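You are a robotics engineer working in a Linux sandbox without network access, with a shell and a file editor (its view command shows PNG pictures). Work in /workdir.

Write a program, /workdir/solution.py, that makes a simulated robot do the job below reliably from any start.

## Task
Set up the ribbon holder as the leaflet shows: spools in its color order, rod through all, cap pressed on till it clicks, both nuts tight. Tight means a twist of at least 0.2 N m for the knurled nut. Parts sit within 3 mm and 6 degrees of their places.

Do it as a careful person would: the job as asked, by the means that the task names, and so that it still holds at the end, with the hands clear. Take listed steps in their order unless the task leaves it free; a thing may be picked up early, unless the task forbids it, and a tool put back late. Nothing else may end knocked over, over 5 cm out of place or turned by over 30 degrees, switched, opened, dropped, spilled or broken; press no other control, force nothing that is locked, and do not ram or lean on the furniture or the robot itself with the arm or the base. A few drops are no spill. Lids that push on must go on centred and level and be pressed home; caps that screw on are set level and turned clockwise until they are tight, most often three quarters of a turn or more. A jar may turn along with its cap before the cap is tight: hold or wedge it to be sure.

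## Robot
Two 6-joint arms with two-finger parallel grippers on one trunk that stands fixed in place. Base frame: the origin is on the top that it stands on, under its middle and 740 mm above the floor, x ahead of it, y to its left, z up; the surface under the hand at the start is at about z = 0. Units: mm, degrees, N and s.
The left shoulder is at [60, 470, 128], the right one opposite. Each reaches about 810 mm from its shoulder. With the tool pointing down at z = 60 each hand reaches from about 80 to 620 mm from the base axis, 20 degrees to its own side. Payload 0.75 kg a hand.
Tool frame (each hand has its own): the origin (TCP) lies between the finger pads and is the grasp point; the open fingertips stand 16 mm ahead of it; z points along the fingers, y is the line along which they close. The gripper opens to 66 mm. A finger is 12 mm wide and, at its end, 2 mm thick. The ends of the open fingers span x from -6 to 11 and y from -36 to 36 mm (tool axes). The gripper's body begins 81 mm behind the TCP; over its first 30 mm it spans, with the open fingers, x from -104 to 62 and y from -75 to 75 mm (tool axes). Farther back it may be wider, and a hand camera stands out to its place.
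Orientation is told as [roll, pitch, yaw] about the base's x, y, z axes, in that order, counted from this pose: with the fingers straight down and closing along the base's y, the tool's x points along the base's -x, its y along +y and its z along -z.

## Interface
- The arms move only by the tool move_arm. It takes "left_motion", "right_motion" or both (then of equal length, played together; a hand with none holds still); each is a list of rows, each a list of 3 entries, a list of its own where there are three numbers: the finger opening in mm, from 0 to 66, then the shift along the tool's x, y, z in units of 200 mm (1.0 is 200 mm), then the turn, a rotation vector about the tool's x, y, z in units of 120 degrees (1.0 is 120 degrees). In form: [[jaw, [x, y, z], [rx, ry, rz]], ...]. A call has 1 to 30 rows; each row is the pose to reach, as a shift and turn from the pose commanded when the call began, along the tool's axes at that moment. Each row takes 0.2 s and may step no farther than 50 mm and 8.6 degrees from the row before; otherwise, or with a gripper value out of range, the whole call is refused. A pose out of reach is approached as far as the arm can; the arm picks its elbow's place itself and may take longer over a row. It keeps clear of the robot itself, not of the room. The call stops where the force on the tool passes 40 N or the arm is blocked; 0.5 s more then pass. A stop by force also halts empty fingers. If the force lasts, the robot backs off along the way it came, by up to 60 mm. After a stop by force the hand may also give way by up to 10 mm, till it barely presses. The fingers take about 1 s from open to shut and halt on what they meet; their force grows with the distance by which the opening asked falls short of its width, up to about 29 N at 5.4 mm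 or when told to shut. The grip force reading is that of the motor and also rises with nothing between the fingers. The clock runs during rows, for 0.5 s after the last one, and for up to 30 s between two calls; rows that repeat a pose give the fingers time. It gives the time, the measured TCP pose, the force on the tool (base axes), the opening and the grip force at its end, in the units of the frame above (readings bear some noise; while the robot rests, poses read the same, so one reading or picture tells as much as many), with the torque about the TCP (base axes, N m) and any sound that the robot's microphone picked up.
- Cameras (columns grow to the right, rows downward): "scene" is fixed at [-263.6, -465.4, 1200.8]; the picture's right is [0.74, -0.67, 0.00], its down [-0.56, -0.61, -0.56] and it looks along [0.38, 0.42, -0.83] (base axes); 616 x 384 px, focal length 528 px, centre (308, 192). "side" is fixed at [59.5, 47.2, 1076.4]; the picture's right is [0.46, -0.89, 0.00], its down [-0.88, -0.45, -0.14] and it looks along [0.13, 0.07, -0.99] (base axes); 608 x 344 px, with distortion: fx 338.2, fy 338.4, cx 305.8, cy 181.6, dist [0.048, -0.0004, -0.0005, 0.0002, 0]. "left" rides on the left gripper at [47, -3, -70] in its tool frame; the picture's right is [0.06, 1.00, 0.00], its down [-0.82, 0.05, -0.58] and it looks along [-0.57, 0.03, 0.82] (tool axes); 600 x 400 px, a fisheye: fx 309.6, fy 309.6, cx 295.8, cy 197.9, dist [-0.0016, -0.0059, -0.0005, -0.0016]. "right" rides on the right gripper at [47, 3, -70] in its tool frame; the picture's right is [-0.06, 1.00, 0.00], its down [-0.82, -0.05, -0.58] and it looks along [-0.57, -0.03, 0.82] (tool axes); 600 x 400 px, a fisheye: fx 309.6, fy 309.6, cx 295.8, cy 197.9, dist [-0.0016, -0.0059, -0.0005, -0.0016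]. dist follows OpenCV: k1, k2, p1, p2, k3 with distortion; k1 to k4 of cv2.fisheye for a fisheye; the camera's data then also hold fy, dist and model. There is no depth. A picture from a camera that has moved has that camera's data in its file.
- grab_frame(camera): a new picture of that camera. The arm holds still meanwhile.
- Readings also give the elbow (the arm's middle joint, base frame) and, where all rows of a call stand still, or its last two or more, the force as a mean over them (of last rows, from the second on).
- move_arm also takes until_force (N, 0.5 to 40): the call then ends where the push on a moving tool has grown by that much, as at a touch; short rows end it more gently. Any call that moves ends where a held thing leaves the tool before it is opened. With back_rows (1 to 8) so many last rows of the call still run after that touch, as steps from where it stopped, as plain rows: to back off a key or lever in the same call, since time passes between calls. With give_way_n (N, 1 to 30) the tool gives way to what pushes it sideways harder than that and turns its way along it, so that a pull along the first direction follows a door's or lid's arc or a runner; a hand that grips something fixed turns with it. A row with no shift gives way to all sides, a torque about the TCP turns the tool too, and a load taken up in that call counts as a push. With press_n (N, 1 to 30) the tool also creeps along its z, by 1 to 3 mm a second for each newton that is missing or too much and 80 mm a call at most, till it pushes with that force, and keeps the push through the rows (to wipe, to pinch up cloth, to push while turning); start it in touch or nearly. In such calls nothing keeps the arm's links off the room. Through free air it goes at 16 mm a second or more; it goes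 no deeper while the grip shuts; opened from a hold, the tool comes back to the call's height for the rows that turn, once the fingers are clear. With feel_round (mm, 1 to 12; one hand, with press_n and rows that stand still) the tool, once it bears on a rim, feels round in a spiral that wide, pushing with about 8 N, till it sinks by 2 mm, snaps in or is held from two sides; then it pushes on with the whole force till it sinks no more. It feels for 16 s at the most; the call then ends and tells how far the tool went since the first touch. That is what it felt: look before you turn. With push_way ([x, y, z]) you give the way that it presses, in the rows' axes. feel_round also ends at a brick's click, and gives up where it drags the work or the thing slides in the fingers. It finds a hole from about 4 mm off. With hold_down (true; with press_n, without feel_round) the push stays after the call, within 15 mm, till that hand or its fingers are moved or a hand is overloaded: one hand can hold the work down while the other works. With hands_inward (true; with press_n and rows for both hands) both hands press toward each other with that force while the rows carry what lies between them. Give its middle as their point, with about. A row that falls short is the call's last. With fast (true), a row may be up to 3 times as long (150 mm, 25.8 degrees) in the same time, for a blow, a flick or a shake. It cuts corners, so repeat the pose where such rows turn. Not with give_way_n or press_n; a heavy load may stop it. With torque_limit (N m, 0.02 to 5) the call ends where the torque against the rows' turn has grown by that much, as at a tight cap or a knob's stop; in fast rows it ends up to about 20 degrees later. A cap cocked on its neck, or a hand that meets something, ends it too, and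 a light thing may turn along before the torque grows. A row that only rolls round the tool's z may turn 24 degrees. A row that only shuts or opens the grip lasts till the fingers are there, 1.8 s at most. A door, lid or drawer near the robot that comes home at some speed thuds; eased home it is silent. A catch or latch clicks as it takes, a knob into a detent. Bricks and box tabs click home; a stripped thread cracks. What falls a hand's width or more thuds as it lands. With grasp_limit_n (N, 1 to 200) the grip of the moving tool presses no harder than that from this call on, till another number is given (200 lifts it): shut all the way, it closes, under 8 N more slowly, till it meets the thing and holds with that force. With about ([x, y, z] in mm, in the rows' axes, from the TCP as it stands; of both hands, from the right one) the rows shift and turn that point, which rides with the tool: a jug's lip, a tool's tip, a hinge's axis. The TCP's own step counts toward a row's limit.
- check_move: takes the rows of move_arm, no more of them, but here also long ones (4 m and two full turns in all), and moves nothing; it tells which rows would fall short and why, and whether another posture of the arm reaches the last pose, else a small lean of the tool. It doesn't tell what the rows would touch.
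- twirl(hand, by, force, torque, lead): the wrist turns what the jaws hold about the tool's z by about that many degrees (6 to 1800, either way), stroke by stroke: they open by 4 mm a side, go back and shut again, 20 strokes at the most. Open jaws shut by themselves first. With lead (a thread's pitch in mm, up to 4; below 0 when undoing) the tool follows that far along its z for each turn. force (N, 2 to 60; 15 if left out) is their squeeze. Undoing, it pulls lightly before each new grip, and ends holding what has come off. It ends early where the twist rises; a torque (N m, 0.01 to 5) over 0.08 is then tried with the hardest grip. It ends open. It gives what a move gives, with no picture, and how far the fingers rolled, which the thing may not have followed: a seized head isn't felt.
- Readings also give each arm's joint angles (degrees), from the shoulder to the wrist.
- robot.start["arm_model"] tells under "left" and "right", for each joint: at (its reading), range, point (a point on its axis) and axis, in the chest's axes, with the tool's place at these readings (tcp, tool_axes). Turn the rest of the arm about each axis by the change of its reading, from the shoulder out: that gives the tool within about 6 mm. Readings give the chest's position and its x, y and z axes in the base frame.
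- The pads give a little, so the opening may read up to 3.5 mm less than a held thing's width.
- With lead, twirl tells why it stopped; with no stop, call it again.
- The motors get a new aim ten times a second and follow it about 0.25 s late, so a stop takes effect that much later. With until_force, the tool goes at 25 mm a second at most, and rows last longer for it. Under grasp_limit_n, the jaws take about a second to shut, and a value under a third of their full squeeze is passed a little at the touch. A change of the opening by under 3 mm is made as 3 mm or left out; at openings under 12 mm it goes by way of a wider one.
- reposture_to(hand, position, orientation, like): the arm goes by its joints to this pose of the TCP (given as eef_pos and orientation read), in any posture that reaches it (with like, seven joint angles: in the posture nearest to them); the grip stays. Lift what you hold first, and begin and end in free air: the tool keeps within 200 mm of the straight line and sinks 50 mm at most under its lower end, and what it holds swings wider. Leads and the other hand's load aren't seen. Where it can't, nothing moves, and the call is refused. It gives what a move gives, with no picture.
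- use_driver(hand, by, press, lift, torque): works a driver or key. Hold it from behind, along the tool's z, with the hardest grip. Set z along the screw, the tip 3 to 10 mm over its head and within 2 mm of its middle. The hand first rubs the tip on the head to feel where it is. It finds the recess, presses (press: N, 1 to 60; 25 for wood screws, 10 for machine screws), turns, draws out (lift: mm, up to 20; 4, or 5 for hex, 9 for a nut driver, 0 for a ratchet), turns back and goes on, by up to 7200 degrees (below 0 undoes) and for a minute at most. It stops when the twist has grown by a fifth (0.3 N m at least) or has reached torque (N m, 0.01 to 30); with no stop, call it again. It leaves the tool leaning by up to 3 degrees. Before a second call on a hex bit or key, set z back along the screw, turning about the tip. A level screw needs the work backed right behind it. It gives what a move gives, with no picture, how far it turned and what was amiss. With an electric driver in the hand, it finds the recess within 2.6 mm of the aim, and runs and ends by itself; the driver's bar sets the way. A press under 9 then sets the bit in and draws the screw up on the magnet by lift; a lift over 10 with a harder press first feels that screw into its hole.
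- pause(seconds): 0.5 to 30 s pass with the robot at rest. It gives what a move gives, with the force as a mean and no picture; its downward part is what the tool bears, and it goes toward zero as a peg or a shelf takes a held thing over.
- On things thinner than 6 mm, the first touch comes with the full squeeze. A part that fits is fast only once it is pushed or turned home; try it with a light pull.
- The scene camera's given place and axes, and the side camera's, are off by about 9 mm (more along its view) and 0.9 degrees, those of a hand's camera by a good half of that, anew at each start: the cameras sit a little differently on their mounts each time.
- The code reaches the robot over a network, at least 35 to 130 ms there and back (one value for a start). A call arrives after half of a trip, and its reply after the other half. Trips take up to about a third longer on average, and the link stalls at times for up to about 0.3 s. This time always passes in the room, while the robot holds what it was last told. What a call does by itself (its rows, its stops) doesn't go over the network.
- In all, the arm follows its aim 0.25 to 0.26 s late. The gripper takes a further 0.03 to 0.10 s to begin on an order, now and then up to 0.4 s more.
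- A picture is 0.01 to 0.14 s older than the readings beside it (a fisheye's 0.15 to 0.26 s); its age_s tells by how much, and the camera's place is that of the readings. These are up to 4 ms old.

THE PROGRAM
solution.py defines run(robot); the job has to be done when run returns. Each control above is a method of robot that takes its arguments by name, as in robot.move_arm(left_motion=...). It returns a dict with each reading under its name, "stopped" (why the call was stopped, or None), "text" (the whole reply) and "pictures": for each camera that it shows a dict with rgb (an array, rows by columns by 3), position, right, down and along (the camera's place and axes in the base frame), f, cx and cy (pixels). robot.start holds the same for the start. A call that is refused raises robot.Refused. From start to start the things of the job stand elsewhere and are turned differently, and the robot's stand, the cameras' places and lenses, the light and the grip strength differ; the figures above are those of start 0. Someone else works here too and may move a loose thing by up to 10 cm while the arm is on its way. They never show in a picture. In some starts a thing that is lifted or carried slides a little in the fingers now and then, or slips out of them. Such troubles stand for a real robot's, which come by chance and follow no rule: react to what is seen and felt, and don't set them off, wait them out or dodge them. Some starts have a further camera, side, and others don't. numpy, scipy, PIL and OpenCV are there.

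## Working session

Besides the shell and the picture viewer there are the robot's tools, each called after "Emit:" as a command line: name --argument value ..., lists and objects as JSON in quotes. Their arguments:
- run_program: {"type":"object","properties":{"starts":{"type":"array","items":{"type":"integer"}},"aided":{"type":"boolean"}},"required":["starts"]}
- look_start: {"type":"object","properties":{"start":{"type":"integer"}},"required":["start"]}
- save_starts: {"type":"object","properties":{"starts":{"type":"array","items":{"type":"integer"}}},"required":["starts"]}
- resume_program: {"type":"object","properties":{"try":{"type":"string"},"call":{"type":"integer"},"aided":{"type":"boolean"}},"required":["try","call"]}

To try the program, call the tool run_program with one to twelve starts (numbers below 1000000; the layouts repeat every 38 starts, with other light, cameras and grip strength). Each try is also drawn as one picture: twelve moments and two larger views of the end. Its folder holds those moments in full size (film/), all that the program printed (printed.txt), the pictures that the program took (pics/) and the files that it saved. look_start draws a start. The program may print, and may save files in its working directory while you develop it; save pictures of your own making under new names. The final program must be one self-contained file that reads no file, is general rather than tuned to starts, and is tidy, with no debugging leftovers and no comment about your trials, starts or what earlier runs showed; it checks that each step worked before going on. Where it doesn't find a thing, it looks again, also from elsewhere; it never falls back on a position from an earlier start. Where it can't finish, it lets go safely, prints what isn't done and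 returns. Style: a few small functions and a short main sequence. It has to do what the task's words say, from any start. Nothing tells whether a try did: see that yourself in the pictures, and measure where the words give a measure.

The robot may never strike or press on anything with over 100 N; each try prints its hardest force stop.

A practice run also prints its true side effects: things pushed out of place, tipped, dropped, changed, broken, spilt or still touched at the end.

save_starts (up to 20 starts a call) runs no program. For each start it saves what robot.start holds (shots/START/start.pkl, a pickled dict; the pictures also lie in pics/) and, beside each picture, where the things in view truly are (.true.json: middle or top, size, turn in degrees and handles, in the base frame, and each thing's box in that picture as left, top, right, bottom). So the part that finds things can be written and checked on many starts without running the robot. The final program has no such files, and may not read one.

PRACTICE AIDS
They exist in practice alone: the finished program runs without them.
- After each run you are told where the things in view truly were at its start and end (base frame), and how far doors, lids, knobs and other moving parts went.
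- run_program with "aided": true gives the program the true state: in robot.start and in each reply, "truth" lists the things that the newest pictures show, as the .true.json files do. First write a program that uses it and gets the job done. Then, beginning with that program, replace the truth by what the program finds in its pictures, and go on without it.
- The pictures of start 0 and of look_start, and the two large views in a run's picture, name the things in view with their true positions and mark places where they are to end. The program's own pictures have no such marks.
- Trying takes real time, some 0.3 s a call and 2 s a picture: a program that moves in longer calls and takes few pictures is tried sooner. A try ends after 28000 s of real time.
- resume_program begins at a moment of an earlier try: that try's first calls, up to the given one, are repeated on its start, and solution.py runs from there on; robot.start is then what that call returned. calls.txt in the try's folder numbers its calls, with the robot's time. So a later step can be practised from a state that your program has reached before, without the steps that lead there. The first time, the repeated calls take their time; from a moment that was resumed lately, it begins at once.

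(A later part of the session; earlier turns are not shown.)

```bash
cd /workdir && cat src/i_steps* src/j_main*
```

```text
# ---------------------------------------------------------------- the steps

ROD_SEAT = pose((0, -WALL_OUT - 11.4, ROD_HEIGHT))
CAP_SEAT = pose((0, WALL_OUT + 12, ROD_HEIGHT))
BAR_SEAT = pose((STUD_X, 0, COLLAR_TOP + 5.4))
STROKE = 160  # degrees that the wrist rolls either way
TIGHT, FREE_TWIST = 0.38, 0.1  # N m: the twist to reach, and the most that the wrist's own friction adds to it
# sideways shifts to try, in this order, where something does not go in
SEARCH = np.array([(0, 0), (0, 0), (0, 1), (0, -1), (1, 0), (-1, 0), (0, 2), (0, -2), (1, 1), (-1, -1), (1, -1), (-1, 1)])


def lower(arm, place, heights):
    """Lowers the held thing through heights over its place; returns whether nothing held it up."""
    for height in heights:
        arm.move(shifted(place, Z * height) @ inv(arm.held), speed=3, learn=False)
        log('  going', height, miss_of(arm, place), arm.force)
        if miss_of(arm, place)[2] > height + 3.3:
            return False
    return True


def centre(arm, place):
    """Sets the held thing down again and again until it is at its place along the rod."""
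    aim = place
    for _ in range(4):
        if abs(miss_of(arm, place)[1]) > 1:
            aim = shifted(aim, -Y * 0.5 * miss_of(arm, place)[1])
            lower(arm, aim, (5, -1))
    log('  down', miss_of(arm, place), arm.force)


def set_in(cell, arm, seat):
    """Lowers a divider, a spool or the bar into its seat."""
    kind = arm.thing.kind
    depth = int(kind.lead[2]) - 14
    for attempt, (x, y) in enumerate(SEARCH):
        watched = attempt > 0 and kind is not BAR
        if watched and attempt == 1:
            facing = 90 if arm is cell.left else -90
            cell.watch(arm.other, arm.tool[:3, 3], [facing * part for part in (0.8, 1, 0.6, 0.4)], 45, 160)
        aim = shifted(sight(cell, arm, watched) @ seat, (x, y, 0))
        arm.run_up(shifted(aim, Z * (depth + 4)) @ inv(arm.held), Z * 10, 1.0, 3)
        if lower(arm, aim, [*range(depth - 6, 0, -8), -1]):
            place = sight(cell, arm, watched) @ seat
            centre(arm, place)
            if miss_of(arm, place)[2] < 2.5:
                return
        arm.move(shifted(aim, kind.lead) @ inv(arm.held), speed=4, learn=False)
    raise Trouble(f'the {kind.name} does not go in')


def rod_tool(arm, place, tip):
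    """The tool's pose that holds the rod in line with its place, with its tip at this y."""
    return place @ pose(Y * (tip - ROD_LENGTH - ROD_SEAT[1, 3])) @ inv(arm.held)


def feed(arm, place, tips):
    """Pushes the rod's tip on to one y after another; returns whether nothing held it up."""
    for tip in tips:
        tool = rod_tool(arm, place, tip)
        arm.move(tool, speed=4, learn=False)
        log('  feed', tip, miss_of(arm, tool @ arm.held), arm.force)
        if tool[1, 3] - arm.tool[1, 3] > 3.3:
            return False
    return True


def thread_rod(cell, arm, seat):
    """Pushes the rod through both walls and all between."""
    cell.watch(arm.other, (0, -WALL_OUT - 25, ROD_HEIGHT), (0, -15, 15, -30), 37, 80)
    arm.run_up(rod_tool(arm, sight(cell, arm, True) @ seat, -WALL_OUT - 8), -10 * Y)
    for x, z in SEARCH * 1.5:
        holder = sight(cell, arm, True)
        place = shifted(holder @ seat, (x, 0, z))
        arm.run_up(rod_tool(arm, place, -WALL_OUT - 4), -10 * Y, 1.2)
        if feed(arm, place, (-WALL_OUT + 6, -WALL_OUT + 14)):
            break
        feed(arm, place, [-WALL_OUT - 8])
    else:
        raise Trouble('the rod does not go into the holder')
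    cell.follow(arm.other, cell.park(arm.other))
    pivot = holder @ pose((0, -WALL_IN, ROD_HEIGHT - 0.5))
    for edge in (-59, -21, 17, 55, WALL_IN):
        for x, z in SEARCH * 4 / (edge + WALL_IN):
            place = pivot @ pose(turn=np.degrees([z, 0, -x])) @ pose((0, WALL_IN, -ROD_HEIGHT)) @ seat
            feed(arm, place, [edge - 8])
            if feed(arm, place, (edge + 6, edge + 13)):
                break
        else:
            feed(arm, holder @ seat, [-WALL_OUT - 20])
            raise Trouble('the rod does not go through')
    feed(arm, holder @ seat, [ROD_SEAT[1, 3] + ROD_LENGTH + 1.5])


def back_rod(cell, arm):
    """Takes hold of the head of the rod in the holder."""
    rod = next(thing for thing in cell.seated if thing.kind is ROD)
    plan = workable(cell, rod, plans(cell, rod, ROD_SEAT, ROD_SEAT, [arm]))
    shut_on(rod, plan, sight_holder(cell, arm, approach(cell, rod, plan)) @ plan.start)


def press_cap(cell, arm, seat):
    """Presses the cap on until it clicks, while the other hand backs the rod."""
    back_rod(cell, arm.other)
    arm.snapped = False
    for x, z in SEARCH[:8] * 1.2:
        holder = sight(cell, arm)
        place = shifted(holder @ seat, (x, 0, z))
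        tool = place @ inv(arm.held)
        arm.run_up(shifted(tool, Y * 21), Y * 10)
        arm.move(shifted(tool, Y * 10), speed=3, learn=False)
        log('  cap on', miss_of(arm, place), arm.force)
        if miss_of(arm, place)[1] < 13.5:
            arm.move(shifted(tool, Y * 2), speed=3, learn=False)
            for force in range(8, 37, 4):
                arm.other.press(Y * min(force + 8, 30))
                arm.press(-Y * force)
                log('  cap', force, miss_of(arm, place), arm.force, 'other', arm.other.tool[:3, 3], arm.other.force)
                if arm.snapped or arm.reply['stopped']:
                    break
            arm.press(-Y * 4)
        if arm.snapped:
            arm.set_jaw(jaw_for(arm.opening), relax=False)
            arm.other.press(Y * 4)
            arm.other.set_jaw(jaw_for(arm.other.opening), relax=False)
            let_go(arm.other)
            return
        arm.move(shifted(tool, CAP.lead), speed=3, learn=False)
        arm.other.set_jaw(0)
    raise Trouble('the cap does not click on')


def stand_nut(cell, arm, seat):
    """Stands the held nut on the tip of its stud."""
    for x, y in SEARCH[:6] * 0.8:
        aim = shifted(sight(cell, arm) @ seat, (x, y, NUT_TRAVEL))
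        arm.run_up(shifted(aim, Z * 7) @ inv(arm.held), Z * 10, 0.6, 4)
        lower(arm, aim, [-1.5])
        if miss_of(arm, aim)[2] < 1.6:
            return
        arm.move(shifted(aim, Z * 17) @ inv(arm.held), speed=4, learn=False)
    raise Trouble('the nut does not go on its stud')


def over_nut(arm, place, height):
    """The tool's pose in line with a stud, turned as it is now."""
    return hand_pose(place[:3, 3] + Z * (height + 12), heading(-arm.tool[:3, 0]))


def regrip_nut(cell, arm, place, height):
    """Winds the wrist back and grips the nut anew; returns how far it still is above its seat."""
    arm.set_jaw(38)
    arm.spin(-STROKE)
    arm.run_up(over_nut(arm, place, height), Z * 14, 1.0, 4)
    picture = cell.look(arm)
    found = fit(NUT.shape, [picture], shifted(place, Z * height), (1, 1, 3, 1, 1, 1), (12, 8, 4, 3, 2))
    log('  nut', found.share, found.count, found.frame[:3, 3] - place[:3, 3])
    if found.share < 0.35 or found.frame[2, 3] - place[2, 3] > NUT_TRAVEL + 2:
        keep('nut', picture, [(NUT.shape, found.frame)])
        raise Trouble('the nut is not on its stud')
    arm.set_jaw(0)
    arm.press(-Z * 5, 2)
    return found.frame[2, 3] - place[2, 3]


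def tighten(arm):
    """Turns the nut step by step until it is tight, the fingers slide or the wrist is spent; returns the twist."""
    most, hard_steps, roll = 0.0, 0, -STROKE
    while most < TIGHT and hard_steps < 9 and roll < STROKE - 5 and not arm.reply['stopped']:
        hard_steps += most > 2 * FREE_TWIST
        roll += 4 if hard_steps else 9
        arm.spin(roll)
        most = max(most, arm.torque[2])
        log('    turn', roll, arm.tool[:3, 3], arm.force, arm.torque * 10, arm.opening, only=most > 0.15)
    return most


def screw_nut(cell, arm, place, height):
    """Runs the nut that stands so high over its place down the stud and tightens it."""
    arm.move(over_nut(arm, place, STANDOFF))
    twists = []
    for _ in range(16):
        height = regrip_nut(cell, arm, place, height)
        if height > 1.6:
            arm.spin(STROKE)
            height -= 0.9
        else:
            twists.append(tighten(arm))
            log('  twists', twists)
            if twists[-1] >= TIGHT or sum(twist > 0.2 + FREE_TWIST for twist in twists) > 1:
                arm.set_jaw(38)
                arm.spin(0)
                return let_go(arm)
            height = max(0.0, height - 0.8)
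    raise Trouble('the nut does not get tight')


# ---------------------------------------------------------------- the job


def free_hands(cell):
    """Takes both hands away from whatever they were at, and lays down what they carry."""
    for arm in cell.arms:
        if arm.thing in cell.seated or arm.thing is None and arm.jaw < OPEN:
            let_go(arm)
        if arm.tool[2, 3] < 110:
            arm.move(raised(arm, arm.tool, min(arm.tool[2, 3] + 40, 110)), speed=10)
    for arm in cell.arms:
        if arm.thing:
            put_aside(cell, arm)


def put_in(cell, kind, seat, action):
    """Takes a loose part to its seat and leaves it there; returns the plan."""
    things = [thing for thing in cell.loose if thing.kind is kind]
    if not things:
        raise Trouble(f'no {kind.name} is to be seen')
    plan = fetch(cell, max(things, key=lambda each: norm(each.frame[:3, 3] - cell.left.shoulder)), seat)
    action(cell, plan.arm, plan.goal)
    let_go(plan.arm)
    return plan


def secure(cell, thing, plan, play=1.3):
    """Checks a part in its seat and sets it anew where it needs that; tightens a nut."""
    arm, kind = plan.arm, thing.kind
    for tries_left in (3, 2, 1, 0):
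        holder, frame = inspect(cell, plan, thing)
        if frame is None:
            break
        place = holder @ plan.goal
        miss = frame[:3, 3] - place[:3, 3]
        if kind is CAP and not arm.snapped or kind is NUT and norm(miss[:2]) > 2:
            log('AGAIN')
            shut_on(thing, plan, frame)
            arm.move(shifted(arm.tool, kind.lead * 0.75), speed=6)
            (press_cap if kind is CAP else stand_nut)(cell, arm, plan.goal)
        elif kind in SPOOLS.values() and abs(miss[1]) > play and tries_left > 1:
            log('AGAIN')
            shut_on(thing, plan, frame)
            lower(arm, place, (5, -1))
            centre(arm, place)
        else:
            return screw_nut(cell, arm, place, miss[2]) if kind is NUT else None
        let_go(arm)
    raise Trouble(f'the {kind.name} is not in its seat')


def visit(cell, thing, seat):
    """Brings an open hand before a thing's seat; returns its plan, None if no hand gets there."""
    plan = workable(cell, thing, plans(cell, thing, seat, seat))
    if plan:
        cell.travel(plan.arm, backed(plan.goal @ plan.hold, STANDOFF))
    return plan


def recover(cell, thing, seat, shift):
    """Frees the hands and looks at a seat; returns a plan for the part if it is there, else looks over the table."""
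    free_hands(cell)
    plan = visit(cell, thing, seat)
    if plan and inspect(cell, plan, thing)[1] is not None:
        return plan
    cell.survey(shift)
    cell.take_stock()
    return None


def install(cell, kind, seat, action):
    """Gets a part into its seat, starting anew after a mishap."""
    thing = Thing(kind, seat)
    for shift in (None, *SURVEY_SHIFTS * 2):
        try:
            secure(cell, thing, shift and recover(cell, thing, seat, shift) or put_in(cell, kind, seat, action))
            return cell.seated.append(Thing(kind, seat))
        except Trouble as trouble:
            log('TROUBLE', trouble)
            problem = trouble
    raise problem


def check_spools(cell):
    """Centres any spool that the rod has pushed aside."""
    for thing in cell.seated:
        try:
            plan = thing.kind in SPOOLS.values() and visit(cell, thing, thing.frame)
            if plan:
                secure(cell, thing, plan, 1.8)
        except Trouble as trouble:
            print(f'The {thing.kind.name} may be off centre: {trouble}')
            free_hands(cell)


def steps(order):
    """The job's steps in their order, as (kind of part, its seat, how it gets there)."""
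    return [*((DIVIDER, pose((0, slot * PITCH, 38)), set_in) for slot in (-1.5, -0.5, 0.5, 1.5)),
            *((SPOOLS[colour], pose((0, (2 - bay) * PITCH, 38)), set_in) for bay, colour in enumerate(order)),
            (ROD, ROD_SEAT, thread_rod), (CAP, CAP_SEAT, press_cap), (BAR, BAR_SEAT, set_in),
            *((NUT, pose((STUD_X, side * STUD_Y, NUT_HEIGHT)), stand_nut) for side in (-1, 1))]


def stand_clear(cell):
    """Lets go of everything and parks the hands."""
    with suppress(Trouble):
        free_hands(cell)
    for arm in cell.arms:
        with suppress(Trouble):
            cell.follow(arm, cell.park(arm))


def run(robot):
    cell, job = Cell(robot), []
    try:
        job = steps(get_ready(cell))
        for step in job:
            install(cell, *step)
        check_spools(cell)
        print('The ribbon holder is set up.')
    except Trouble as trouble:
        missing = [kind.name for kind, _, _ in job[len(cell.seated):]] if job else ['all parts']
        print(f'Stopped because {trouble}. Not installed: {", ".join(missing) or "nothing"}.')
    stand_clear(cell)
```

```bash
cd /workdir && cat src/a_geometry.py src/b_shapes.py src/c_parts.py
```

```text
import re
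from collections import namedtuple
from contextlib import suppress
from copy import copy
from functools import lru_cache
from itertools import product

import cv2
import numpy as np
from scipy.ndimage import gaussian_filter1d
from scipy.spatial import ConvexHull
from scipy.spatial.transform import Rotation

# ---------------------------------------------------------------- poses (4 x 4; mm and degrees)

X, Y, Z = np.eye(3)
DOWN = np.diag([-1.0, 1.0, -1.0, 1.0])


def pose(shift=(0, 0, 0), turn=(0, 0, 0)):
    """The pose with this position and rotation vector."""
    result = np.eye(4)
    result[:3, :3] = cv2.Rodrigues(np.radians(np.asarray(turn, float)))[0]
    result[:3, 3] = shift
    return result


def twist(frame):
    """Position and rotation vector of a pose, as six numbers."""
    return np.r_[frame[:3, 3], Rotation.from_matrix(frame[:3, :3]).as_rotvec(degrees=True)]


def inv(frame):
    return np.linalg.inv(frame)


def apply(frame, points):
    return np.asarray(points, float) @ frame[:3, :3].T + frame[:3, 3]


def unit(vector):
    return vector / (np.linalg.norm(vector, axis=-1, keepdims=True) + 1e-12)


def norm(vector):
    return float(np.linalg.norm(vector))


def shifted(frame, shift):
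    return pose(shift) @ frame


def turned(frame, turn):
    return pose(frame[:3, 3], turn) @ shifted(frame, -frame[:3, 3])


def heading(vector):
    return float(np.degrees(np.arctan2(vector[1], vector[0])))


def wrap(angle, period=360):
    return (angle + period / 2) % period - period / 2


def angle_between(a, b):
    return float(np.degrees(np.arccos(np.clip(unit(a) @ unit(b), -1, 1))))


# ---------------------------------------------------------------- shapes


def box(xs, ys, zs):
    return np.array([[x, y, z] for x in xs for y in ys for z in zs], float)


def circle(radius, sides=32):
    angles = np.arange(sides) * 2 * np.pi / sides
    return radius * np.c_[np.cos(angles), np.sin(angles)]


def lathe(axis, profile, at=(0, 0, 0), sides=32):
    """Corners of a convex body of revolution; profile lists (place along the axis, radius)."""
    return np.vstack([np.insert(circle(radius, sides), axis, place, axis=1) for place, radius in profile]) + at


def rounded(end, radius, fillet):
    """The profile of a cylinder's end with a rounded edge."""
    return [(end - np.sign(end) * fillet * (1 - sin), radius - fillet * (1 - cos)) for cos, sin in circle(1.0, 12)[:4]]


def plate(half_width, ys, bottom, top, top_radius, bottom_radius=0.0):
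    """Corners of an upright plate across y, with rounded corners."""
    arc = circle(1.0, 16)[:5]
    outline = np.vstack([[half_width - top_radius, top - top_radius] + arc * top_radius,
                         [half_width - bottom_radius, bottom + bottom_radius] + arc * [1, -1] * bottom_radius])
    return np.array([[side * x, y, z] for x, z in outline for side in (-1, 1) for y in ys])


def hull_edges(corners):
    """Face planes of a convex body, and its edges as (start, end, one face's normal, the other's)."""
    hull = ConvexHull(corners)
    edges = []
    for face, (triangle, others) in enumerate(zip(hull.simplices, hull.neighbors)):
        for k, other in enumerate(others):
            first, second = hull.equations[[face, other], :3]
            if other > face and first @ second < 0.9999:
                edges.append([*corners[np.delete(triangle, k)], first, second])
    return np.unique(hull.equations.round(6), axis=0), np.array(edges)


def rim_edges(axis, side, centre, radius):
    """The edges round the mouth of a hole in a face that looks along side * axis."""
    ring = lathe(axis, [(0, radius)], sides=16 if radius < 8 else 32)
    after = np.roll(ring, -1, axis=0)
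    normal = np.tile(np.eye(3)[axis] * side, (len(ring), 1))
    scale = radius / norm(ring[0] + after[0]) * 2
    return np.stack([ring * scale + centre, after * scale + centre, normal, -unit(ring + after)], axis=1)


def along_edges(edges, step):
    """Points spread along edges, and the edge of each."""
    counts = np.maximum(1, np.linalg.norm(edges[:, 1] - edges[:, 0], axis=1) / step).astype(int)
    part = np.concatenate([(np.arange(n) + 0.5) / n for n in counts])[:, None]
    index = np.repeat(np.arange(len(edges)), counts)
    return edges[index, 0] + part * (edges[index, 1] - edges[index, 0]), index


class Shape:
    """A rigid thing of convex bodies, with points along its edges; those of blank bodies are not looked for."""

    def __init__(self, colour, bodies, holes=(), blank=(), step=2.0):
        self.colour = colour
        self.solids, outlines = zip(*[hull_edges(body) for body in (*bodies, *blank)])
        self.corners = np.vstack([*bodies, *blank])
        self.skin = np.vstack([self.corners, along_edges(np.vstack(outlines), 4)[0]])
        self.bounds = self.corners.min(0), self.corners.max(0)
        rims = [rim_edges(*hole) for hole in holes]
        edges = np.vstack([*outlines[:len(bodies)], *rims])
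        points, index = along_edges(edges, step)
        start, end, first, second = edges[index].transpose(1, 0, 2)
        of_hole, aside = index >= len(edges) - sum(map(len, rims)), 0.3 * unit(first - second)
        keep = of_hole | (np.minimum(self.distances(points + aside), self.distances(points - aside)) > -0.01)
        self.points, self.tangents = points[keep], unit(end - start)[keep]
        self.faces, self.of_hole = np.stack([first, second], axis=1)[keep], of_hole[keep]
        self.sharp = (self.faces[:, 0] * self.faces[:, 1]).sum(1) < 0.8

    def distances(self, points):
        """How far points are outside the shape, at least."""
        return np.min([(points @ planes[:, :3].T + planes[:, 3]).max(1) for planes in self.solids], axis=0)

    def depth(self, eye, rays):
        """How far each ray goes from the eye, in its own lengths, until it meets the shape."""
        nearest = np.full(len(rays), np.inf)
        for planes in self.solids:
            slope = rays @ planes[:, :3].T
            reach = -(planes[:, :3] @ eye + planes[:, 3]) / np.where(np.abs(slope) < 1e-9, 1e-9, slope)
            enter = np.where(slope < -1e-9, reach, 0).max(1)
            leave = np.where(slope < -1e-9, np.inf, reach).min(1)
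            nearest = np.minimum(nearest, np.where(enter < leave, enter, np.inf))
        return nearest



def gap(first, second, enough=15.0):
    """The least distance between two things, each a shape and its pose; below zero if they overlap."""
    least = enough
    for (shape, frame), (other, other_frame) in ((first, second), (second, first)):
        points = apply(inv(other_frame) @ frame, shape.skin)
        points = points[((points > other.bounds[0] - enough) & (points < other.bounds[1] + enough)).all(1)]
        least = min(least, other.distances(points).min(initial=enough))
    return least

# ---------------------------------------------------------------- the parts
# The holder's frame lies on the table under the rod's middle; y runs along the rod, the studs stand at -x.

TABLE, FLOOR, RAIL_TOP, ROD_HEIGHT, WALL_TOP = -1.3, 10.0, 24.1, 39.0, 59.0
WALL_IN, WALL_OUT, PITCH, ROD_LENGTH = 93.15, 101.2, 38.0, 230.3
STUD_X, STUD_Y, COLLAR_TOP, STUD_TOP = -77.7, 82.2, 19.0, 39.0
NUT_HEIGHT, NUT_TRAVEL = 38.5, 6.0


def make_holder():
    bodies, blank, holes = [box((-98.3, 42.1), (-WALL_OUT, WALL_OUT), (0, FLOOR))], [], []
    for side in (-1, 1):
        bodies += [plate(42.1, (side * WALL_IN, side * WALL_OUT), FLOOR - 1, WALL_TOP, 8.4),
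                   box((-87.2, -63.4), (side * 100, side * 123.2), (0, 1.5)),
                   box((side * 35.2, side * 42.1), (-94, 94), (FLOOR - 1, RAIL_TOP))]
        bodies += [box((side * 26.25, side * 36), (bay * PITCH - 16.55, bay * PITCH + 16.55), (FLOOR - 1, RAIL_TOP))
                   for bay in range(-2, 3)]
        blank += [lathe(2, [(FLOOR, 8), (COLLAR_TOP, 8)], (STUD_X, side * STUD_Y, 0), 12),
                  lathe(2, [(FLOOR, 3.2), (STUD_TOP, 3.2)], (STUD_X, side * STUD_Y, 0), 8)]
        holes += [(1, side, (0, side * WALL_OUT, ROD_HEIGHT), 5.45), (1, -side, (0, side * WALL_IN, ROD_HEIGHT), 5.45)]
    return Shape('holder', bodies, holes, blank, step=2.5)


def finger_pair(opening, outline):
    """Two bodies; the outline lists corners of a finger's inner face as (x, z, thickness)."""
    return [np.array([[x, side * (opening / 2 + y), z] for x, z, thick in outline for y in (0, thick)])
            for side in (-1, 1)]


@lru_cache
def make_fingers(opening):
    """Both fingers in the tool's frame, as its camera sees them."""
    tips = finger_pair(opening, ((-1.3, 15.9, 1.5), (8.6, 15.9, 1.5), (22.3, -40, 17.3), (-11.4, -40, 17.3)))
    roots = finger_pair(opening - 1, ((-13, -34, 20), (23, -34, 20), (34, -50, 20), (34, -66, 20), (-20, -66, 20)))
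    return Shape('dark', tips, blank=roots, step=1.0)


@lru_cache
def finger_bulk(opening):
    """The room that both fingers take up."""
    return Shape('dark', finger_pair(opening, ((-1.5, 15.9, 1.8), (8.6, 15.9, 1.8), (21, -35, 21), (-21.5, -35, 21),
                                               (-29, -54, 22), (-29, -66, 22), (28.5, -66, 22))), step=50)


def spins(axis, step):
    return [pose(turn=axis * angle) for angle in range(0, 360, step)]


def grip(centre, closing, tilt=0.0):
    """A tool pose in a part's frame: down on it, closing along a level heading, tilted about that line."""
    return pose(centre, Z * (closing - 90)) @ DOWN @ pose(turn=Y * tilt)


class Kind:
    """A kind of part.

    rests: ways to lie, each a pose over the ground with what then carries the part
    yaws, area: groups of headings, in each of which the best is tried, and the size of the patch of its first colour
    symmetries: turns that leave it the same
    grips: tool poses in its frame, each with the width between the fingers and a cost
    lead: the shift from its seat at which putting it in begins
    rough: the shape as it looks from afar"""

    def __init__(self, name, shape, rests, yaws, area, symmetries, grips, lead, rough=None):
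        self.name, self.shape, self.rests, self.yaws, self.area = name, shape, rests, yaws, area
        self.symmetries, self.grips, self.lead, self.rough = symmetries, grips, lead, rough or shape


def lying(height, turn=(0, 0, 0), support=None):
    return pose(Z * height, turn), support and Shape('wood', [box(*support)])


def make_spool(colour):
    discs = [lathe(1, [(start, radius), (end, radius)], sides=40)
             for start, end, radius in ((-14.1, -12.8, 28), (-12.8, 12.8, 27), (12.8, 14.1, 28))]
    rings = [(1, side, (0, side * 14.1, 0), radius) for side in (-1, 1) for radius in (11.4, 13.5, 25.85)]
    shape = Shape(f'{colour} white', discs, rings)
    rough = Shape(colour, discs[1:2], [(1, side, (0, side * 12.8, 0), 11.8) for side in (-1, 1)])
    rests = [lying(33, support=((-30, 30), (-28, 28), (-33, -19))), lying(28), lying(14, X * 90)]
    grips = [(grip((0, 0, 0), 0, tilt) @ pose((-1.5, 0, -8)), 56, abs(tilt)) for tilt in (0, -45, 45)]
    grips += [(grip((0, 0, 20), 90) @ pose(-X * 3), 28, 30)]
    return Kind(f'{colour} spool', shape, rests, [range(0, 180, 12)], (500, 4500),
                [a @ b for a in spins(Y, 10) for b in spins(Z, 180)], grips, Z * 62, rough)


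HOLDER = make_holder()
HAND = Shape('dark', [box((-18, 18), (-76, 76), (-95, -68)), box((18, 64), (-14, 14), (-88, -64)),
                      box((-114, -30), (-33, 33), (-132, -84)), box((-40, 40), (-40, 40), (-220, -92))], step=50)
LEAFLET = Shape('white', [np.array([[x, y, z] for x, z in ((0, 0), (193, 0), (152, 265)) for y in (-210, 210)])], step=5)
SPOOLS = {colour: make_spool(colour) for colour in ('red', 'orange', 'yellow', 'green', 'blue')}
DIVIDER = Kind(
    'divider',
    Shape('white', [plate(34.6, (-2.1, 2.1), -28, 16, 7.5, 1)], [(1, s, (0, s * 2.1, 0), 7.2) for s in (-1, 1)], step=1.5),
    [lying(33, support=((-30, 30), (-17, 17), (-33, -17))), lying(28), lying(2, X * 90)], [range(0, 180, 6)], (150, 9000),
    spins(Z, 180),
    [(grip((0, 0, 8), 90, tilt) @ pose((-3, 0, -6)), 4, 0) for tilt in (0, -15, 15, -30, 30)], Z * 28)
ROD = Kind(
    'rod',
    Shape('dark white steel', [lathe(1, [*rounded(-12, 10.85, 2.2), (11.3, 10.85)]),
                               lathe(1, [(10, 4.85), (221, 4.85), (ROD_LENGTH, 2.4)], sides=24)]),
    [lying(22, support=((-16, 16), (20, 195), (-22, 2))), lying(11, X * -1.6)], [range(0, 360, 3)], (250, 1200),
    spins(Y, 10),
    [(grip((0, 0, 0), 180, tilt) @ pose((-3, 0, -7)), 22, cost) for tilt, cost in ((-15, 35), (-25, 0), (-35, 0), (-45, 0), (-55, 0))],
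    Y * -239 + Z * 8)
CAP = Kind(
    'cap',
    Shape('dark', [lathe(1, [(-11.5, 11.6), *rounded(11.5, 11.6, 4.1)])], [(1, -1, (0, -11.5, 0), 5.5)], step=1),
    [lying(11.3), lying(12, X * -90)], [range(-90, 0, 15), range(0, 90, 15)], (250, 1200),
    spins(Y, 10),
    [(grip((0, 2, 0), closing, way * tilt) @ pose((-3, 0, -8)), 22, cost)
     for closing, way, cost in ((0, -1, 0), (180, 1, 40)) for tilt in (25, 35, 50)], Y * 32)
BAR = Kind(
    'guide bar',
    Shape('pink', [box((-9, 9), (-97.1, 97.1), (-5.4, 5.4))],
          [(2, side, (0, end * STUD_Y, side * 5.4), 3.55) for side in (-1, 1) for end in (-1, 1)]),
    [lying(5.5), lying(9, Y * 90)], [range(0, 180, 3)], (1000, 6500),
    [a @ b for a in spins(Y, 180) for b in spins(Z, 180)],
    [(grip((0, along, -2.5), 180, tilt) @ pose(-Z * (16 + abs(tilt) / 8)), 18, abs(along - 20) / 4)
     for along in (20, 0, 45, -25, -50) for tilt in (0, -15, 15, -30, 30)], Z * 34)
NUT_NECK = lathe(2, [(-8.7, 6), (-4, 6)], sides=8)
NUT_HEAD = lathe(2, [(-4.3, 13.25), (4.3, 13.25)])
NUT = Kind(
    'nut',
    Shape('brass', [lathe(2, [(3.8, 13.25), (4.3, 13.25)])], [(2, 1, (0, 0, 4.3), 3.1)], [NUT_HEAD - Z * 0.1, NUT_NECK], 1),
    [lying(8.7)], [[0]], (250, 1200),
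    spins(Z, 15),
    [(grip((0, 0, -5), 90, tilt) @ pose((-2.5, 0, -16 - tilt / 8)), 26.5, tilt * 5) for tilt in (0, 20, 40)], Z * 23,
    rough=Shape('brass', [NUT_HEAD], [(2, 1, (0, 0, 4.3), 3.1)], [NUT_NECK], 1))
PARTS = {BAR: 1, NUT: 2, **{spool: 1 for spool in SPOOLS.values()}, ROD: 1, CAP: 1, DIVIDER: 4}
```

```bash
cd /workdir && cat src/e_arm.py src/f_calib.py
```

```text
# ---------------------------------------------------------------- an arm

JOINTS = [0, 1, 3, 4, 5, 6]
OPEN = 66.0
STIFFNESS = np.array([2.6, 6.0, 6.5, 1.3, 2.5, 1.0])  # N m for each degree that a joint trails its command
HOLDER_NEAR = np.array([345.0, 110.0, 0.0])
UPPER_ARM, ELBOW_LIMIT = 306.0, 446.0  # the elbow keeps this side of a y at which it would near the wall


class Trouble(Exception):
    """A step did not work."""


def rotation_of(columns, position):
    frame = pose(position)
    frame[:3, :3] = Rotation.from_matrix(np.transpose(columns)).as_matrix()
    return frame


def lag(angles, way):
    """How far a command must lie beyond joint angles: for the arm's weight, and for friction the way they go."""
    sin, cos = (f(np.radians([angles[1] + 11, angles[1] + angles[2], angles[3], angles[4]])) for f in (np.sin, np.cos))
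    reach = 1.04 * sin[0] + 0.75 * sin[1] + 0.23 * (sin[1] * cos[3] + cos[1] * sin[3] * cos[2])
    sag = np.array([0, -reach, -0.37 * sin[1], 0.53 * sin[1] * sin[2] * sin[3], 0, 0])
    return sag + way * np.array([0.14, 0.38 + 0.52 * abs(reach), 0.32, 0.14, 0.2, 0.17])


class Arm:
    """One arm, with its joint errors, its friction and its camera's place."""

    def __init__(self, robot, side):
        self.robot, self.side, self.other = robot, side, None
        model = robot.start['arm_model'][side]
        self.chest = rotation_of(robot.start['chest axes'], robot.start['chest position'])
        self.axes, self.points = unit(np.array(model['axis'])[JOINTS]), np.array(model['point'])[JOINTS]
        self.rest, self.limits = np.array(model['at'])[JOINTS], np.array(model['range'])[JOINTS].T
        self.home = rotation_of(model['tool_axes'], model['tcp'])
        self.base = pose(-HOLDER_NEAR)
        self.offsets = np.zeros(6)
        self.trims, self.lost = np.zeros((2, 6)), True
        self.jaw, self.thing, self.held, self.width, self.snapped = OPEN, None, None, 0.0, False
        self.note(robot.start)
        self.command = self.angles.copy()
        data = robot.start['pictures'][side]
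        camera = rotation_of([data['right'], data['down'], data['along']], data['position'])
        self.mount = inv(self.forward(self.angles)) @ self.base @ camera
        self.gains = table_gains(data['rgb'])

    def chain(self, angles):
        """The tool's pose at these joint angles, and how it moves per degree of each joint."""
        frame, axes, points = self.base @ self.chest, [], []
        for axis, point, change in zip(self.axes, self.points, angles - self.rest):
            turn = pose(turn=axis * change)
            turn[:3, 3] = point - turn[:3, :3] @ point
            frame = frame @ turn
            axes.append(frame[:3, :3] @ axis)
            points.append(apply(frame, point))
        frame = frame @ self.home
        return frame, np.c_[np.radians(np.cross(axes, frame[:3, 3] - np.array(points))), axes].T

    def forward(self, angles):
        return self.chain(angles)[0]

    def solve(self, goal, angles):
        """Joint angles for a pose, found from the given ones; None if it is out of reach."""
        for _ in range(40):
            frame, slopes = self.chain(angles)
            miss = np.r_[goal[:3, 3] - frame[:3, 3], twist(goal @ inv(frame))[3:]]
            if norm(miss) < 0.002:
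                return angles
            step = np.linalg.solve(slopes.T @ slopes + 1e-4 * np.eye(6), slopes.T @ miss)
            angles = angles + step / max(1.0, np.abs(step[:5]).max() / 15)
            angles[2] = max(angles[2], 4.0)
        return None

    def posture(self, goal, margin=8):
        """Joint angles for a true pose, well inside their ranges; None if there are none."""
        offset = apply(inv(self.base @ self.chest), goal[:3, 3]) - self.points[1]
        swing = self.rest[0] + self.axes[0, 2] * wrap(heading(offset) - heading(self.points[4] - self.points[1]))
        angles = self.solve(goal, np.array([swing, 15, 80, 0, 80, 0]))
        if angles is None:
            return None
        angles[5] = wrap(angles[5])
        slack = np.minimum(angles - self.offsets - self.limits[0], self.limits[1] - angles + self.offsets)
        return angles if slack.min() > margin and slack[2] > 2 * margin and angles[4] > 15 else None

    def clears_wall(self, angles):
        """Whether the elbow, which leans back when the hand is near the shoulder, keeps off the wall on the left."""
        if angles is None or angles[1] < -34:
            return False
        swing, lean = np.radians([angles[0], -11 - angles[1]])
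        return self.shoulder[1] + UPPER_ARM * np.sin(lean) * np.sin(swing) < ELBOW_LIMIT

    def note(self, reply):
        self.reply = reply
        turn = Rotation.from_euler('xyz', reply[f'{self.side}_orientation'], degrees=True).as_rotvec(degrees=True)
        read = np.array(reply[f'{self.side}_joint angles'])[JOINTS]
        frame, slopes = self.chain(read)
        told = self.base @ pose(reply[f'{self.side}_eef_pos'], turn) @ DOWN
        miss = np.r_[told[:3, 3] - frame[:3, 3], twist(told @ inv(frame))[3:]]
        weights = np.repeat([1 / 0.13, 1 / 0.04], 3) ** 2
        self.angles = read + np.linalg.solve(slopes.T * weights @ slopes + np.eye(6) / 0.035 ** 2,
                                             slopes.T * weights @ miss)
        self.opening = reply[f'{self.side}_opening']
        self.force, self.torque = (np.array(reply[f'{self.side}_{name}']) for name in ('force', 'ft_torque'))

    @property
    def shoulder(self):
        return apply(self.base @ self.chest, self.points[1])

    @property
    def sense(self):
        """1 if the last joint counts clockwise as seen from behind the tool, else -1."""
        return np.sign(self.axes[5] @ self.home[:3, 2])

    @property
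    def tool(self):
        """Where the tool truly is."""
        return self.forward(self.angles + self.offsets)

    def rows(self, commands):
        start = inv(self.forward(self.command))
        steps = [twist(start @ self.forward(command)) for command in commands]
        for before, step in zip(steps, steps[1:]):
            step[3:] -= 360 * unit(step[3:]) * (norm(step[3:] - before[3:]) > 180)
        return {f'{self.side}_motion': [[self.jaw, (step[:3] / 200).tolist(), (step[3:] / 120).tolist()] for step in steps]}

    def play(self, commands, **options):
        """Sends a list of joint commands as rows of move_arm, and minds that the hand keeps what it holds."""
        for first in range(0, len(commands), 30):
            batch = commands[first:first + 30]
            try:
                self.note(self.robot.move_arm(**self.rows(batch), **options))
            except self.robot.Refused as refusal:
                raise Trouble(f'the {self.side} arm refuses a move: {refusal}') from refusal
            self.command = batch[-1]
            for sound in re.findall(r'\b(snap|click|pop)\b', self.reply['text']):
                self.snapped = self.other.snapped = sound != 'pop'
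            if self.reply['stopped']:
                log('STOPPED', self.side, self.reply['stopped'])
                for arm in (self, self.other):
                    arm.lose_track(self.reply)
                break
        if self.thing and ('left the tool' in (self.reply['stopped'] or '') or self.opening < 0.4 * self.width):
            log('DROP', self.thing.kind.name, self.opening, self.width, twist(self.tool))
            thing, self.thing = self.thing, None
            raise Trouble(f'the {thing.kind.name} slipped out of the fingers')

    def lose_track(self, reply):
        """Guesses the command after the robot has changed it by itself."""
        self.note(reply)
        self.command, self.lost = self.ahead(self.angles), True

    def ahead(self, angles, way=0):
        """The command that brings the joints to these readings if they come that way."""
        return angles + lag(angles, way) + (self.trims[0] * (1 + way) + self.trims[1] * (1 - way)) / 2

    def path(self, start, goal, speed):
        """True joint angles, row by row, along a straight line; big turns go the way the wrist allows."""
        frame = self.forward(start)
        change = twist(inv(frame) @ goal)
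        swings = norm(change[3:]) > 25 or norm(change[:3]) > 200
        end = self.posture(goal, 3) if swings else self.solve(goal, start)
        if end is None:
            raise Trouble(f'the {self.side} arm does not reach {goal[:3, 3].round()}')
        turn = np.abs(end - start)[3:].max() if swings else 0
        count = int(np.ceil(max(norm(change[:3]) / speed, norm(change[3:]) / 6, turn / 6, 1)))
        route = []
        for part in np.arange(1, count + 1) / count:
            between = start + part * (end - start)
            waypoint = self.forward(between) if swings else frame @ pose(turn=part * change[3:])
            waypoint[:3, 3] = frame[:3, 3] + part * (goal[:3, 3] - frame[:3, 3])
            exact = self.solve(waypoint, between)
            route.append(between if exact is None else exact)
        return route

    def route(self, goals, speed=30):
        """Joint readings, row by row, from here through true poses."""
        route = [self.angles + self.offsets]
        for goal in goals:
            route += self.path(route[-1], goal, speed)
        return np.array(route) - self.offsets

    def accepts(self, route):
        """Whether the robot would follow a route without coming too near itself."""
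        rows = self.rows(route[np.linspace(0, len(route) - 1, 31).round().astype(int)[1:]])
        with suppress(self.robot.Refused):
            return 'every row is in reach' in self.robot.check_move(**rows)['text']
        return False

    def drive(self, route, learn=True, **options):
        """Follows joint readings with commands that lead them; in free air it learns by how much they must."""
        anchor, ways, run = route[0], [np.zeros(6)], np.zeros(6)
        for angles in route[1:]:
            moves = np.abs(angles - anchor) > 0.08
            way = np.where(moves, np.sign(angles - anchor), ways[-1])
            run = run * (way == ways[-1]) + np.abs(angles - anchor) * moves
            anchor = np.where(moves, angles, anchor)
            ways.append(way)
        commands = [self.ahead(angles, way) for angles, way in zip(route, [ways[1], *ways[1:]])]
        self.play(self.bridged(commands + commands[-1:]), **options)
        if learn and not self.lost:
            miss = np.clip(route[-1] - self.angles, -0.6, 0.6) * (run > 0.5)
            self.trims = np.clip(self.trims + 0.2 * miss * [ways[-1] > 0, ways[-1] < 0], -0.7, 0.7)

    def move(self, *goals, speed=30, **options):
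        """Takes the tool through true poses; speed is mm a row."""
        self.drive(self.route(goals, speed), **options)

    def press(self, force, rows=4):
        """Pushes from where the tool is with about this force, in N along the holder's axes."""
        load = np.degrees(self.chain(self.angles)[1][:3].T @ force) / 1000
        goal = self.ahead(self.angles) + load / STIFFNESS
        self.play(self.bridged([*np.linspace(self.command, goal, rows + 1)[1:], goal]))

    def spin(self, roll):
        """Turns the last joint alone, to an angle that counts clockwise."""
        angle = self.sense * roll
        angles = np.linspace(self.command[5], angle, int(abs(angle - self.command[5]) / 20) + 3)[1:]
        self.play([np.r_[self.command[:5], each] for each in angles])

    def run_up(self, goal, back, tolerance=1.0, tries=3):
        """Comes to a pose in free air from some way back, again while it misses that line or the place on it."""
        for _ in range(tries):
            self.move(shifted(goal, back), goal, speed=4)
            miss = self.tool[:3, 3] - goal[:3, 3]
            if norm(np.cross(miss, unit(back))) < tolerance and norm(miss) < 3:
                break
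        log('  run up', _ + 1, self.tool[:3, 3] - goal[:3, 3])

    def bridged(self, commands):
        """The commands, with more put in wherever a step is too long for one row."""
        result = [self.command]
        for command in commands:
            step = twist(inv(self.forward(result[-1])) @ self.forward(command))
            count = int(max(norm(step[:3]) / 45, norm(step[3:]) / 8)) + 1
            result += list(np.linspace(result[-1], command, count + 1)[1:])
        return result[1:]

    def restart(self, goal=None):
        """Goes to a pose in free air by an absolute order, so that the commanded pose is known again."""
        angles = self.ahead(self.angles if goal is None else self.posture(goal, 3) - self.offsets)
        frame = inv(self.base) @ self.forward(angles)
        turn = Rotation.from_matrix((frame @ DOWN)[:3, :3]).as_euler('xyz', degrees=True)
        with suppress(self.robot.Refused):
            self.note(self.robot.reposture_to(hand=self.side, position=frame[:3, 3].tolist(), orientation=turn.tolist(),
                                              like=np.insert(angles, 2, 0).tolist()))
            self.command, self.lost = angles, False

    def set_jaw(self, opening, relax=True):
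        """Moves the fingers; unless told otherwise, the arm stops pushing."""
        self.jaw = float(np.clip(opening, 0, OPEN))
        self.play(self.bridged([self.ahead(self.angles) if relax else self.command] * 2))

    def settle(self, seconds=0.6):
        self.note(self.robot.pause(seconds=seconds))

    def look(self):
        self.settle()
        data = self.robot.grab_frame(camera=self.side)['pictures'][self.side]
        return self.picture(data)

    def picture(self, data):
        """A picture of this hand's camera, with the fingers masked."""
        picture = Picture(data, self.tool @ self.mount, self.gains)
        picture.clear *= 1 - picture.covered(make_fingers(max(round(self.opening), 1)), self.tool)
        return picture


# ---------------------------------------------------------------- calibration on the holder

ORIGIN = np.eye(4)
# the tool's yaw, its lean sideways and towards the shoulder, and its distance from the holder
CALIBRATION_VIEWS = ((0, 0, 0, 190), (50, -15, 0, 130), (100, 10, 10, 150), (30, 20, 20, 110),
                     (-40, 0, 25, 170), (-90, -15, 0, 120), (-45, 15, 0, 100), (10, -10, 5, 100))
# doubts about the base's pose, the joint readings and the camera's mount
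CALIBRATION_DOUBT = np.r_[100, 100, 5, 0.7, 0.7, 20, [0.6] * 3, [3] * 3, [5] * 3, [0.5] * 3]


def hand_pose(position, yaw=0.0, lean=(0, 0, 0)):
    """The tool pointing down, turned by yaw, then leaned by a rotation vector."""
    return pose(position, lean) @ pose(turn=Z * yaw) @ DOWN


def backed(frame, distance):
    return frame @ pose(-Z * distance)


class Calibration:
    """Finds where an arm stands in the holder's frame, its joints' errors and its camera's mount."""

    def __init__(self, arm):
        self.arm, self.base, self.mount = arm, arm.base, arm.mount
        self.state, self.sightings = np.zeros(18), {}

    def adopt(self, state):
        self.arm.base = pose(state[:3], state[3:6]) @ self.base
        self.arm.offsets = state[6:12].copy()
        self.arm.mount = pose(state[12:15], state[15:]) @ self.mount

    def misses(self, state):
        self.adopt(state)
        arm, result = self.arm, [state / CALIBRATION_DOUBT]
        for angles, seen, scale in self.sightings.values():
            tool = ORIGIN if angles is None else arm.forward(angles + arm.offsets)
            result.append(scale @ twist(inv(tool @ arm.mount @ seen)))
        return np.concatenate(result)

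    def add(self, angles, picture, found, floor):
        """Takes in a sighting of the holder, or of the fingers if there are no joint angles."""
        doubt = 9 * inv(found.information + 1e-3 * np.eye(6)) + np.diag(np.repeat(floor, 3) ** 2)
        self.sightings[picture] = angles, inv(picture.frame) @ found.frame, np.linalg.cholesky(inv(doubt)).T
        for _ in range(3):
            miss = self.misses(self.state)
            slopes = np.array([self.misses(self.state + step) - miss for step in 0.01 * np.eye(18)]) * 100
            weight = np.r_[np.ones(18), 1 / np.hypot(1, miss[18:] / 3)]
            self.state -= np.linalg.solve(slopes * weight @ slopes.T, slopes * weight @ miss)
        self.adopt(self.state)

    def see_holder(self, angles, picture):
        picture.frame = self.arm.forward(angles + self.arm.offsets) @ self.arm.mount
        found = fit(HOLDER, [picture], ORIGIN, (6, 6, 6, 2, 2, 2), (20, 12, 8, 4, 3, 2))
        for span, turn in ((24, 8), (90, 24)):
            if found.share < 0.75:
                guess = seek(HOLDER, [picture], ORIGIN, level_grid(span, span / 12), np.arange(-turn, turn + 1, 4))[0]
                other = fit(HOLDER, [picture], guess, (15, 15, 15, 4, 4, 4), (20, 12, 12, 8, 4, 4, 3, 2))
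                found = max(found, other, key=lambda each: each.count)
        if found.share > 0.6 and found.count > 100:
            self.add(angles, picture, found, (0.2, 0.08))

    def see_fingers(self, picture):
        picture = Picture(picture.data, self.arm.mount, self.arm.gains)
        found = fit(make_fingers(self.arm.opening), [picture], ORIGIN, (5, 5, 5, 1, 1, 2), (30, 20, 12, 8, 4, 3, 2))
        if found.share > 0.5:
            self.add(None, picture, found, (0.3, 0.4))

    def run(self):
        arm, views = self.arm, []
        target = np.array([-20, np.sign(arm.shoulder[1]) * 25, 30])
        for yaw, sideways, least, distance in CALIBRATION_VIEWS:
            out = unit((target - arm.shoulder) * [1, 1, 0])
            yaw = heading(out) + yaw * np.sign(arm.shoulder[1])
            tools = [backed(hand_pose(target, yaw, np.cross(out, Z) * lean + out * sideways), distance)
                     for lean in range(least, 46, 5)]
            tools = [tool for tool in tools if arm.posture(tool, 12) is not None and tool[2, 3] > 105]
            if tools:
                arm.move(tools[0])
                picture = arm.look()
                views.append((arm.angles, picture))
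                self.see_holder(*views[-1])
        for angles, picture in views[:3]:
            self.see_fingers(picture)
            self.see_holder(angles, picture)
        if sum(picture in self.sightings for _, picture in views) < 4:
            raise Trouble(f'the {arm.side} camera does not find the holder')
        log(len(self.sightings), self.state, 'rms', np.sqrt((self.misses(self.state)[18:] ** 2).mean()))
```

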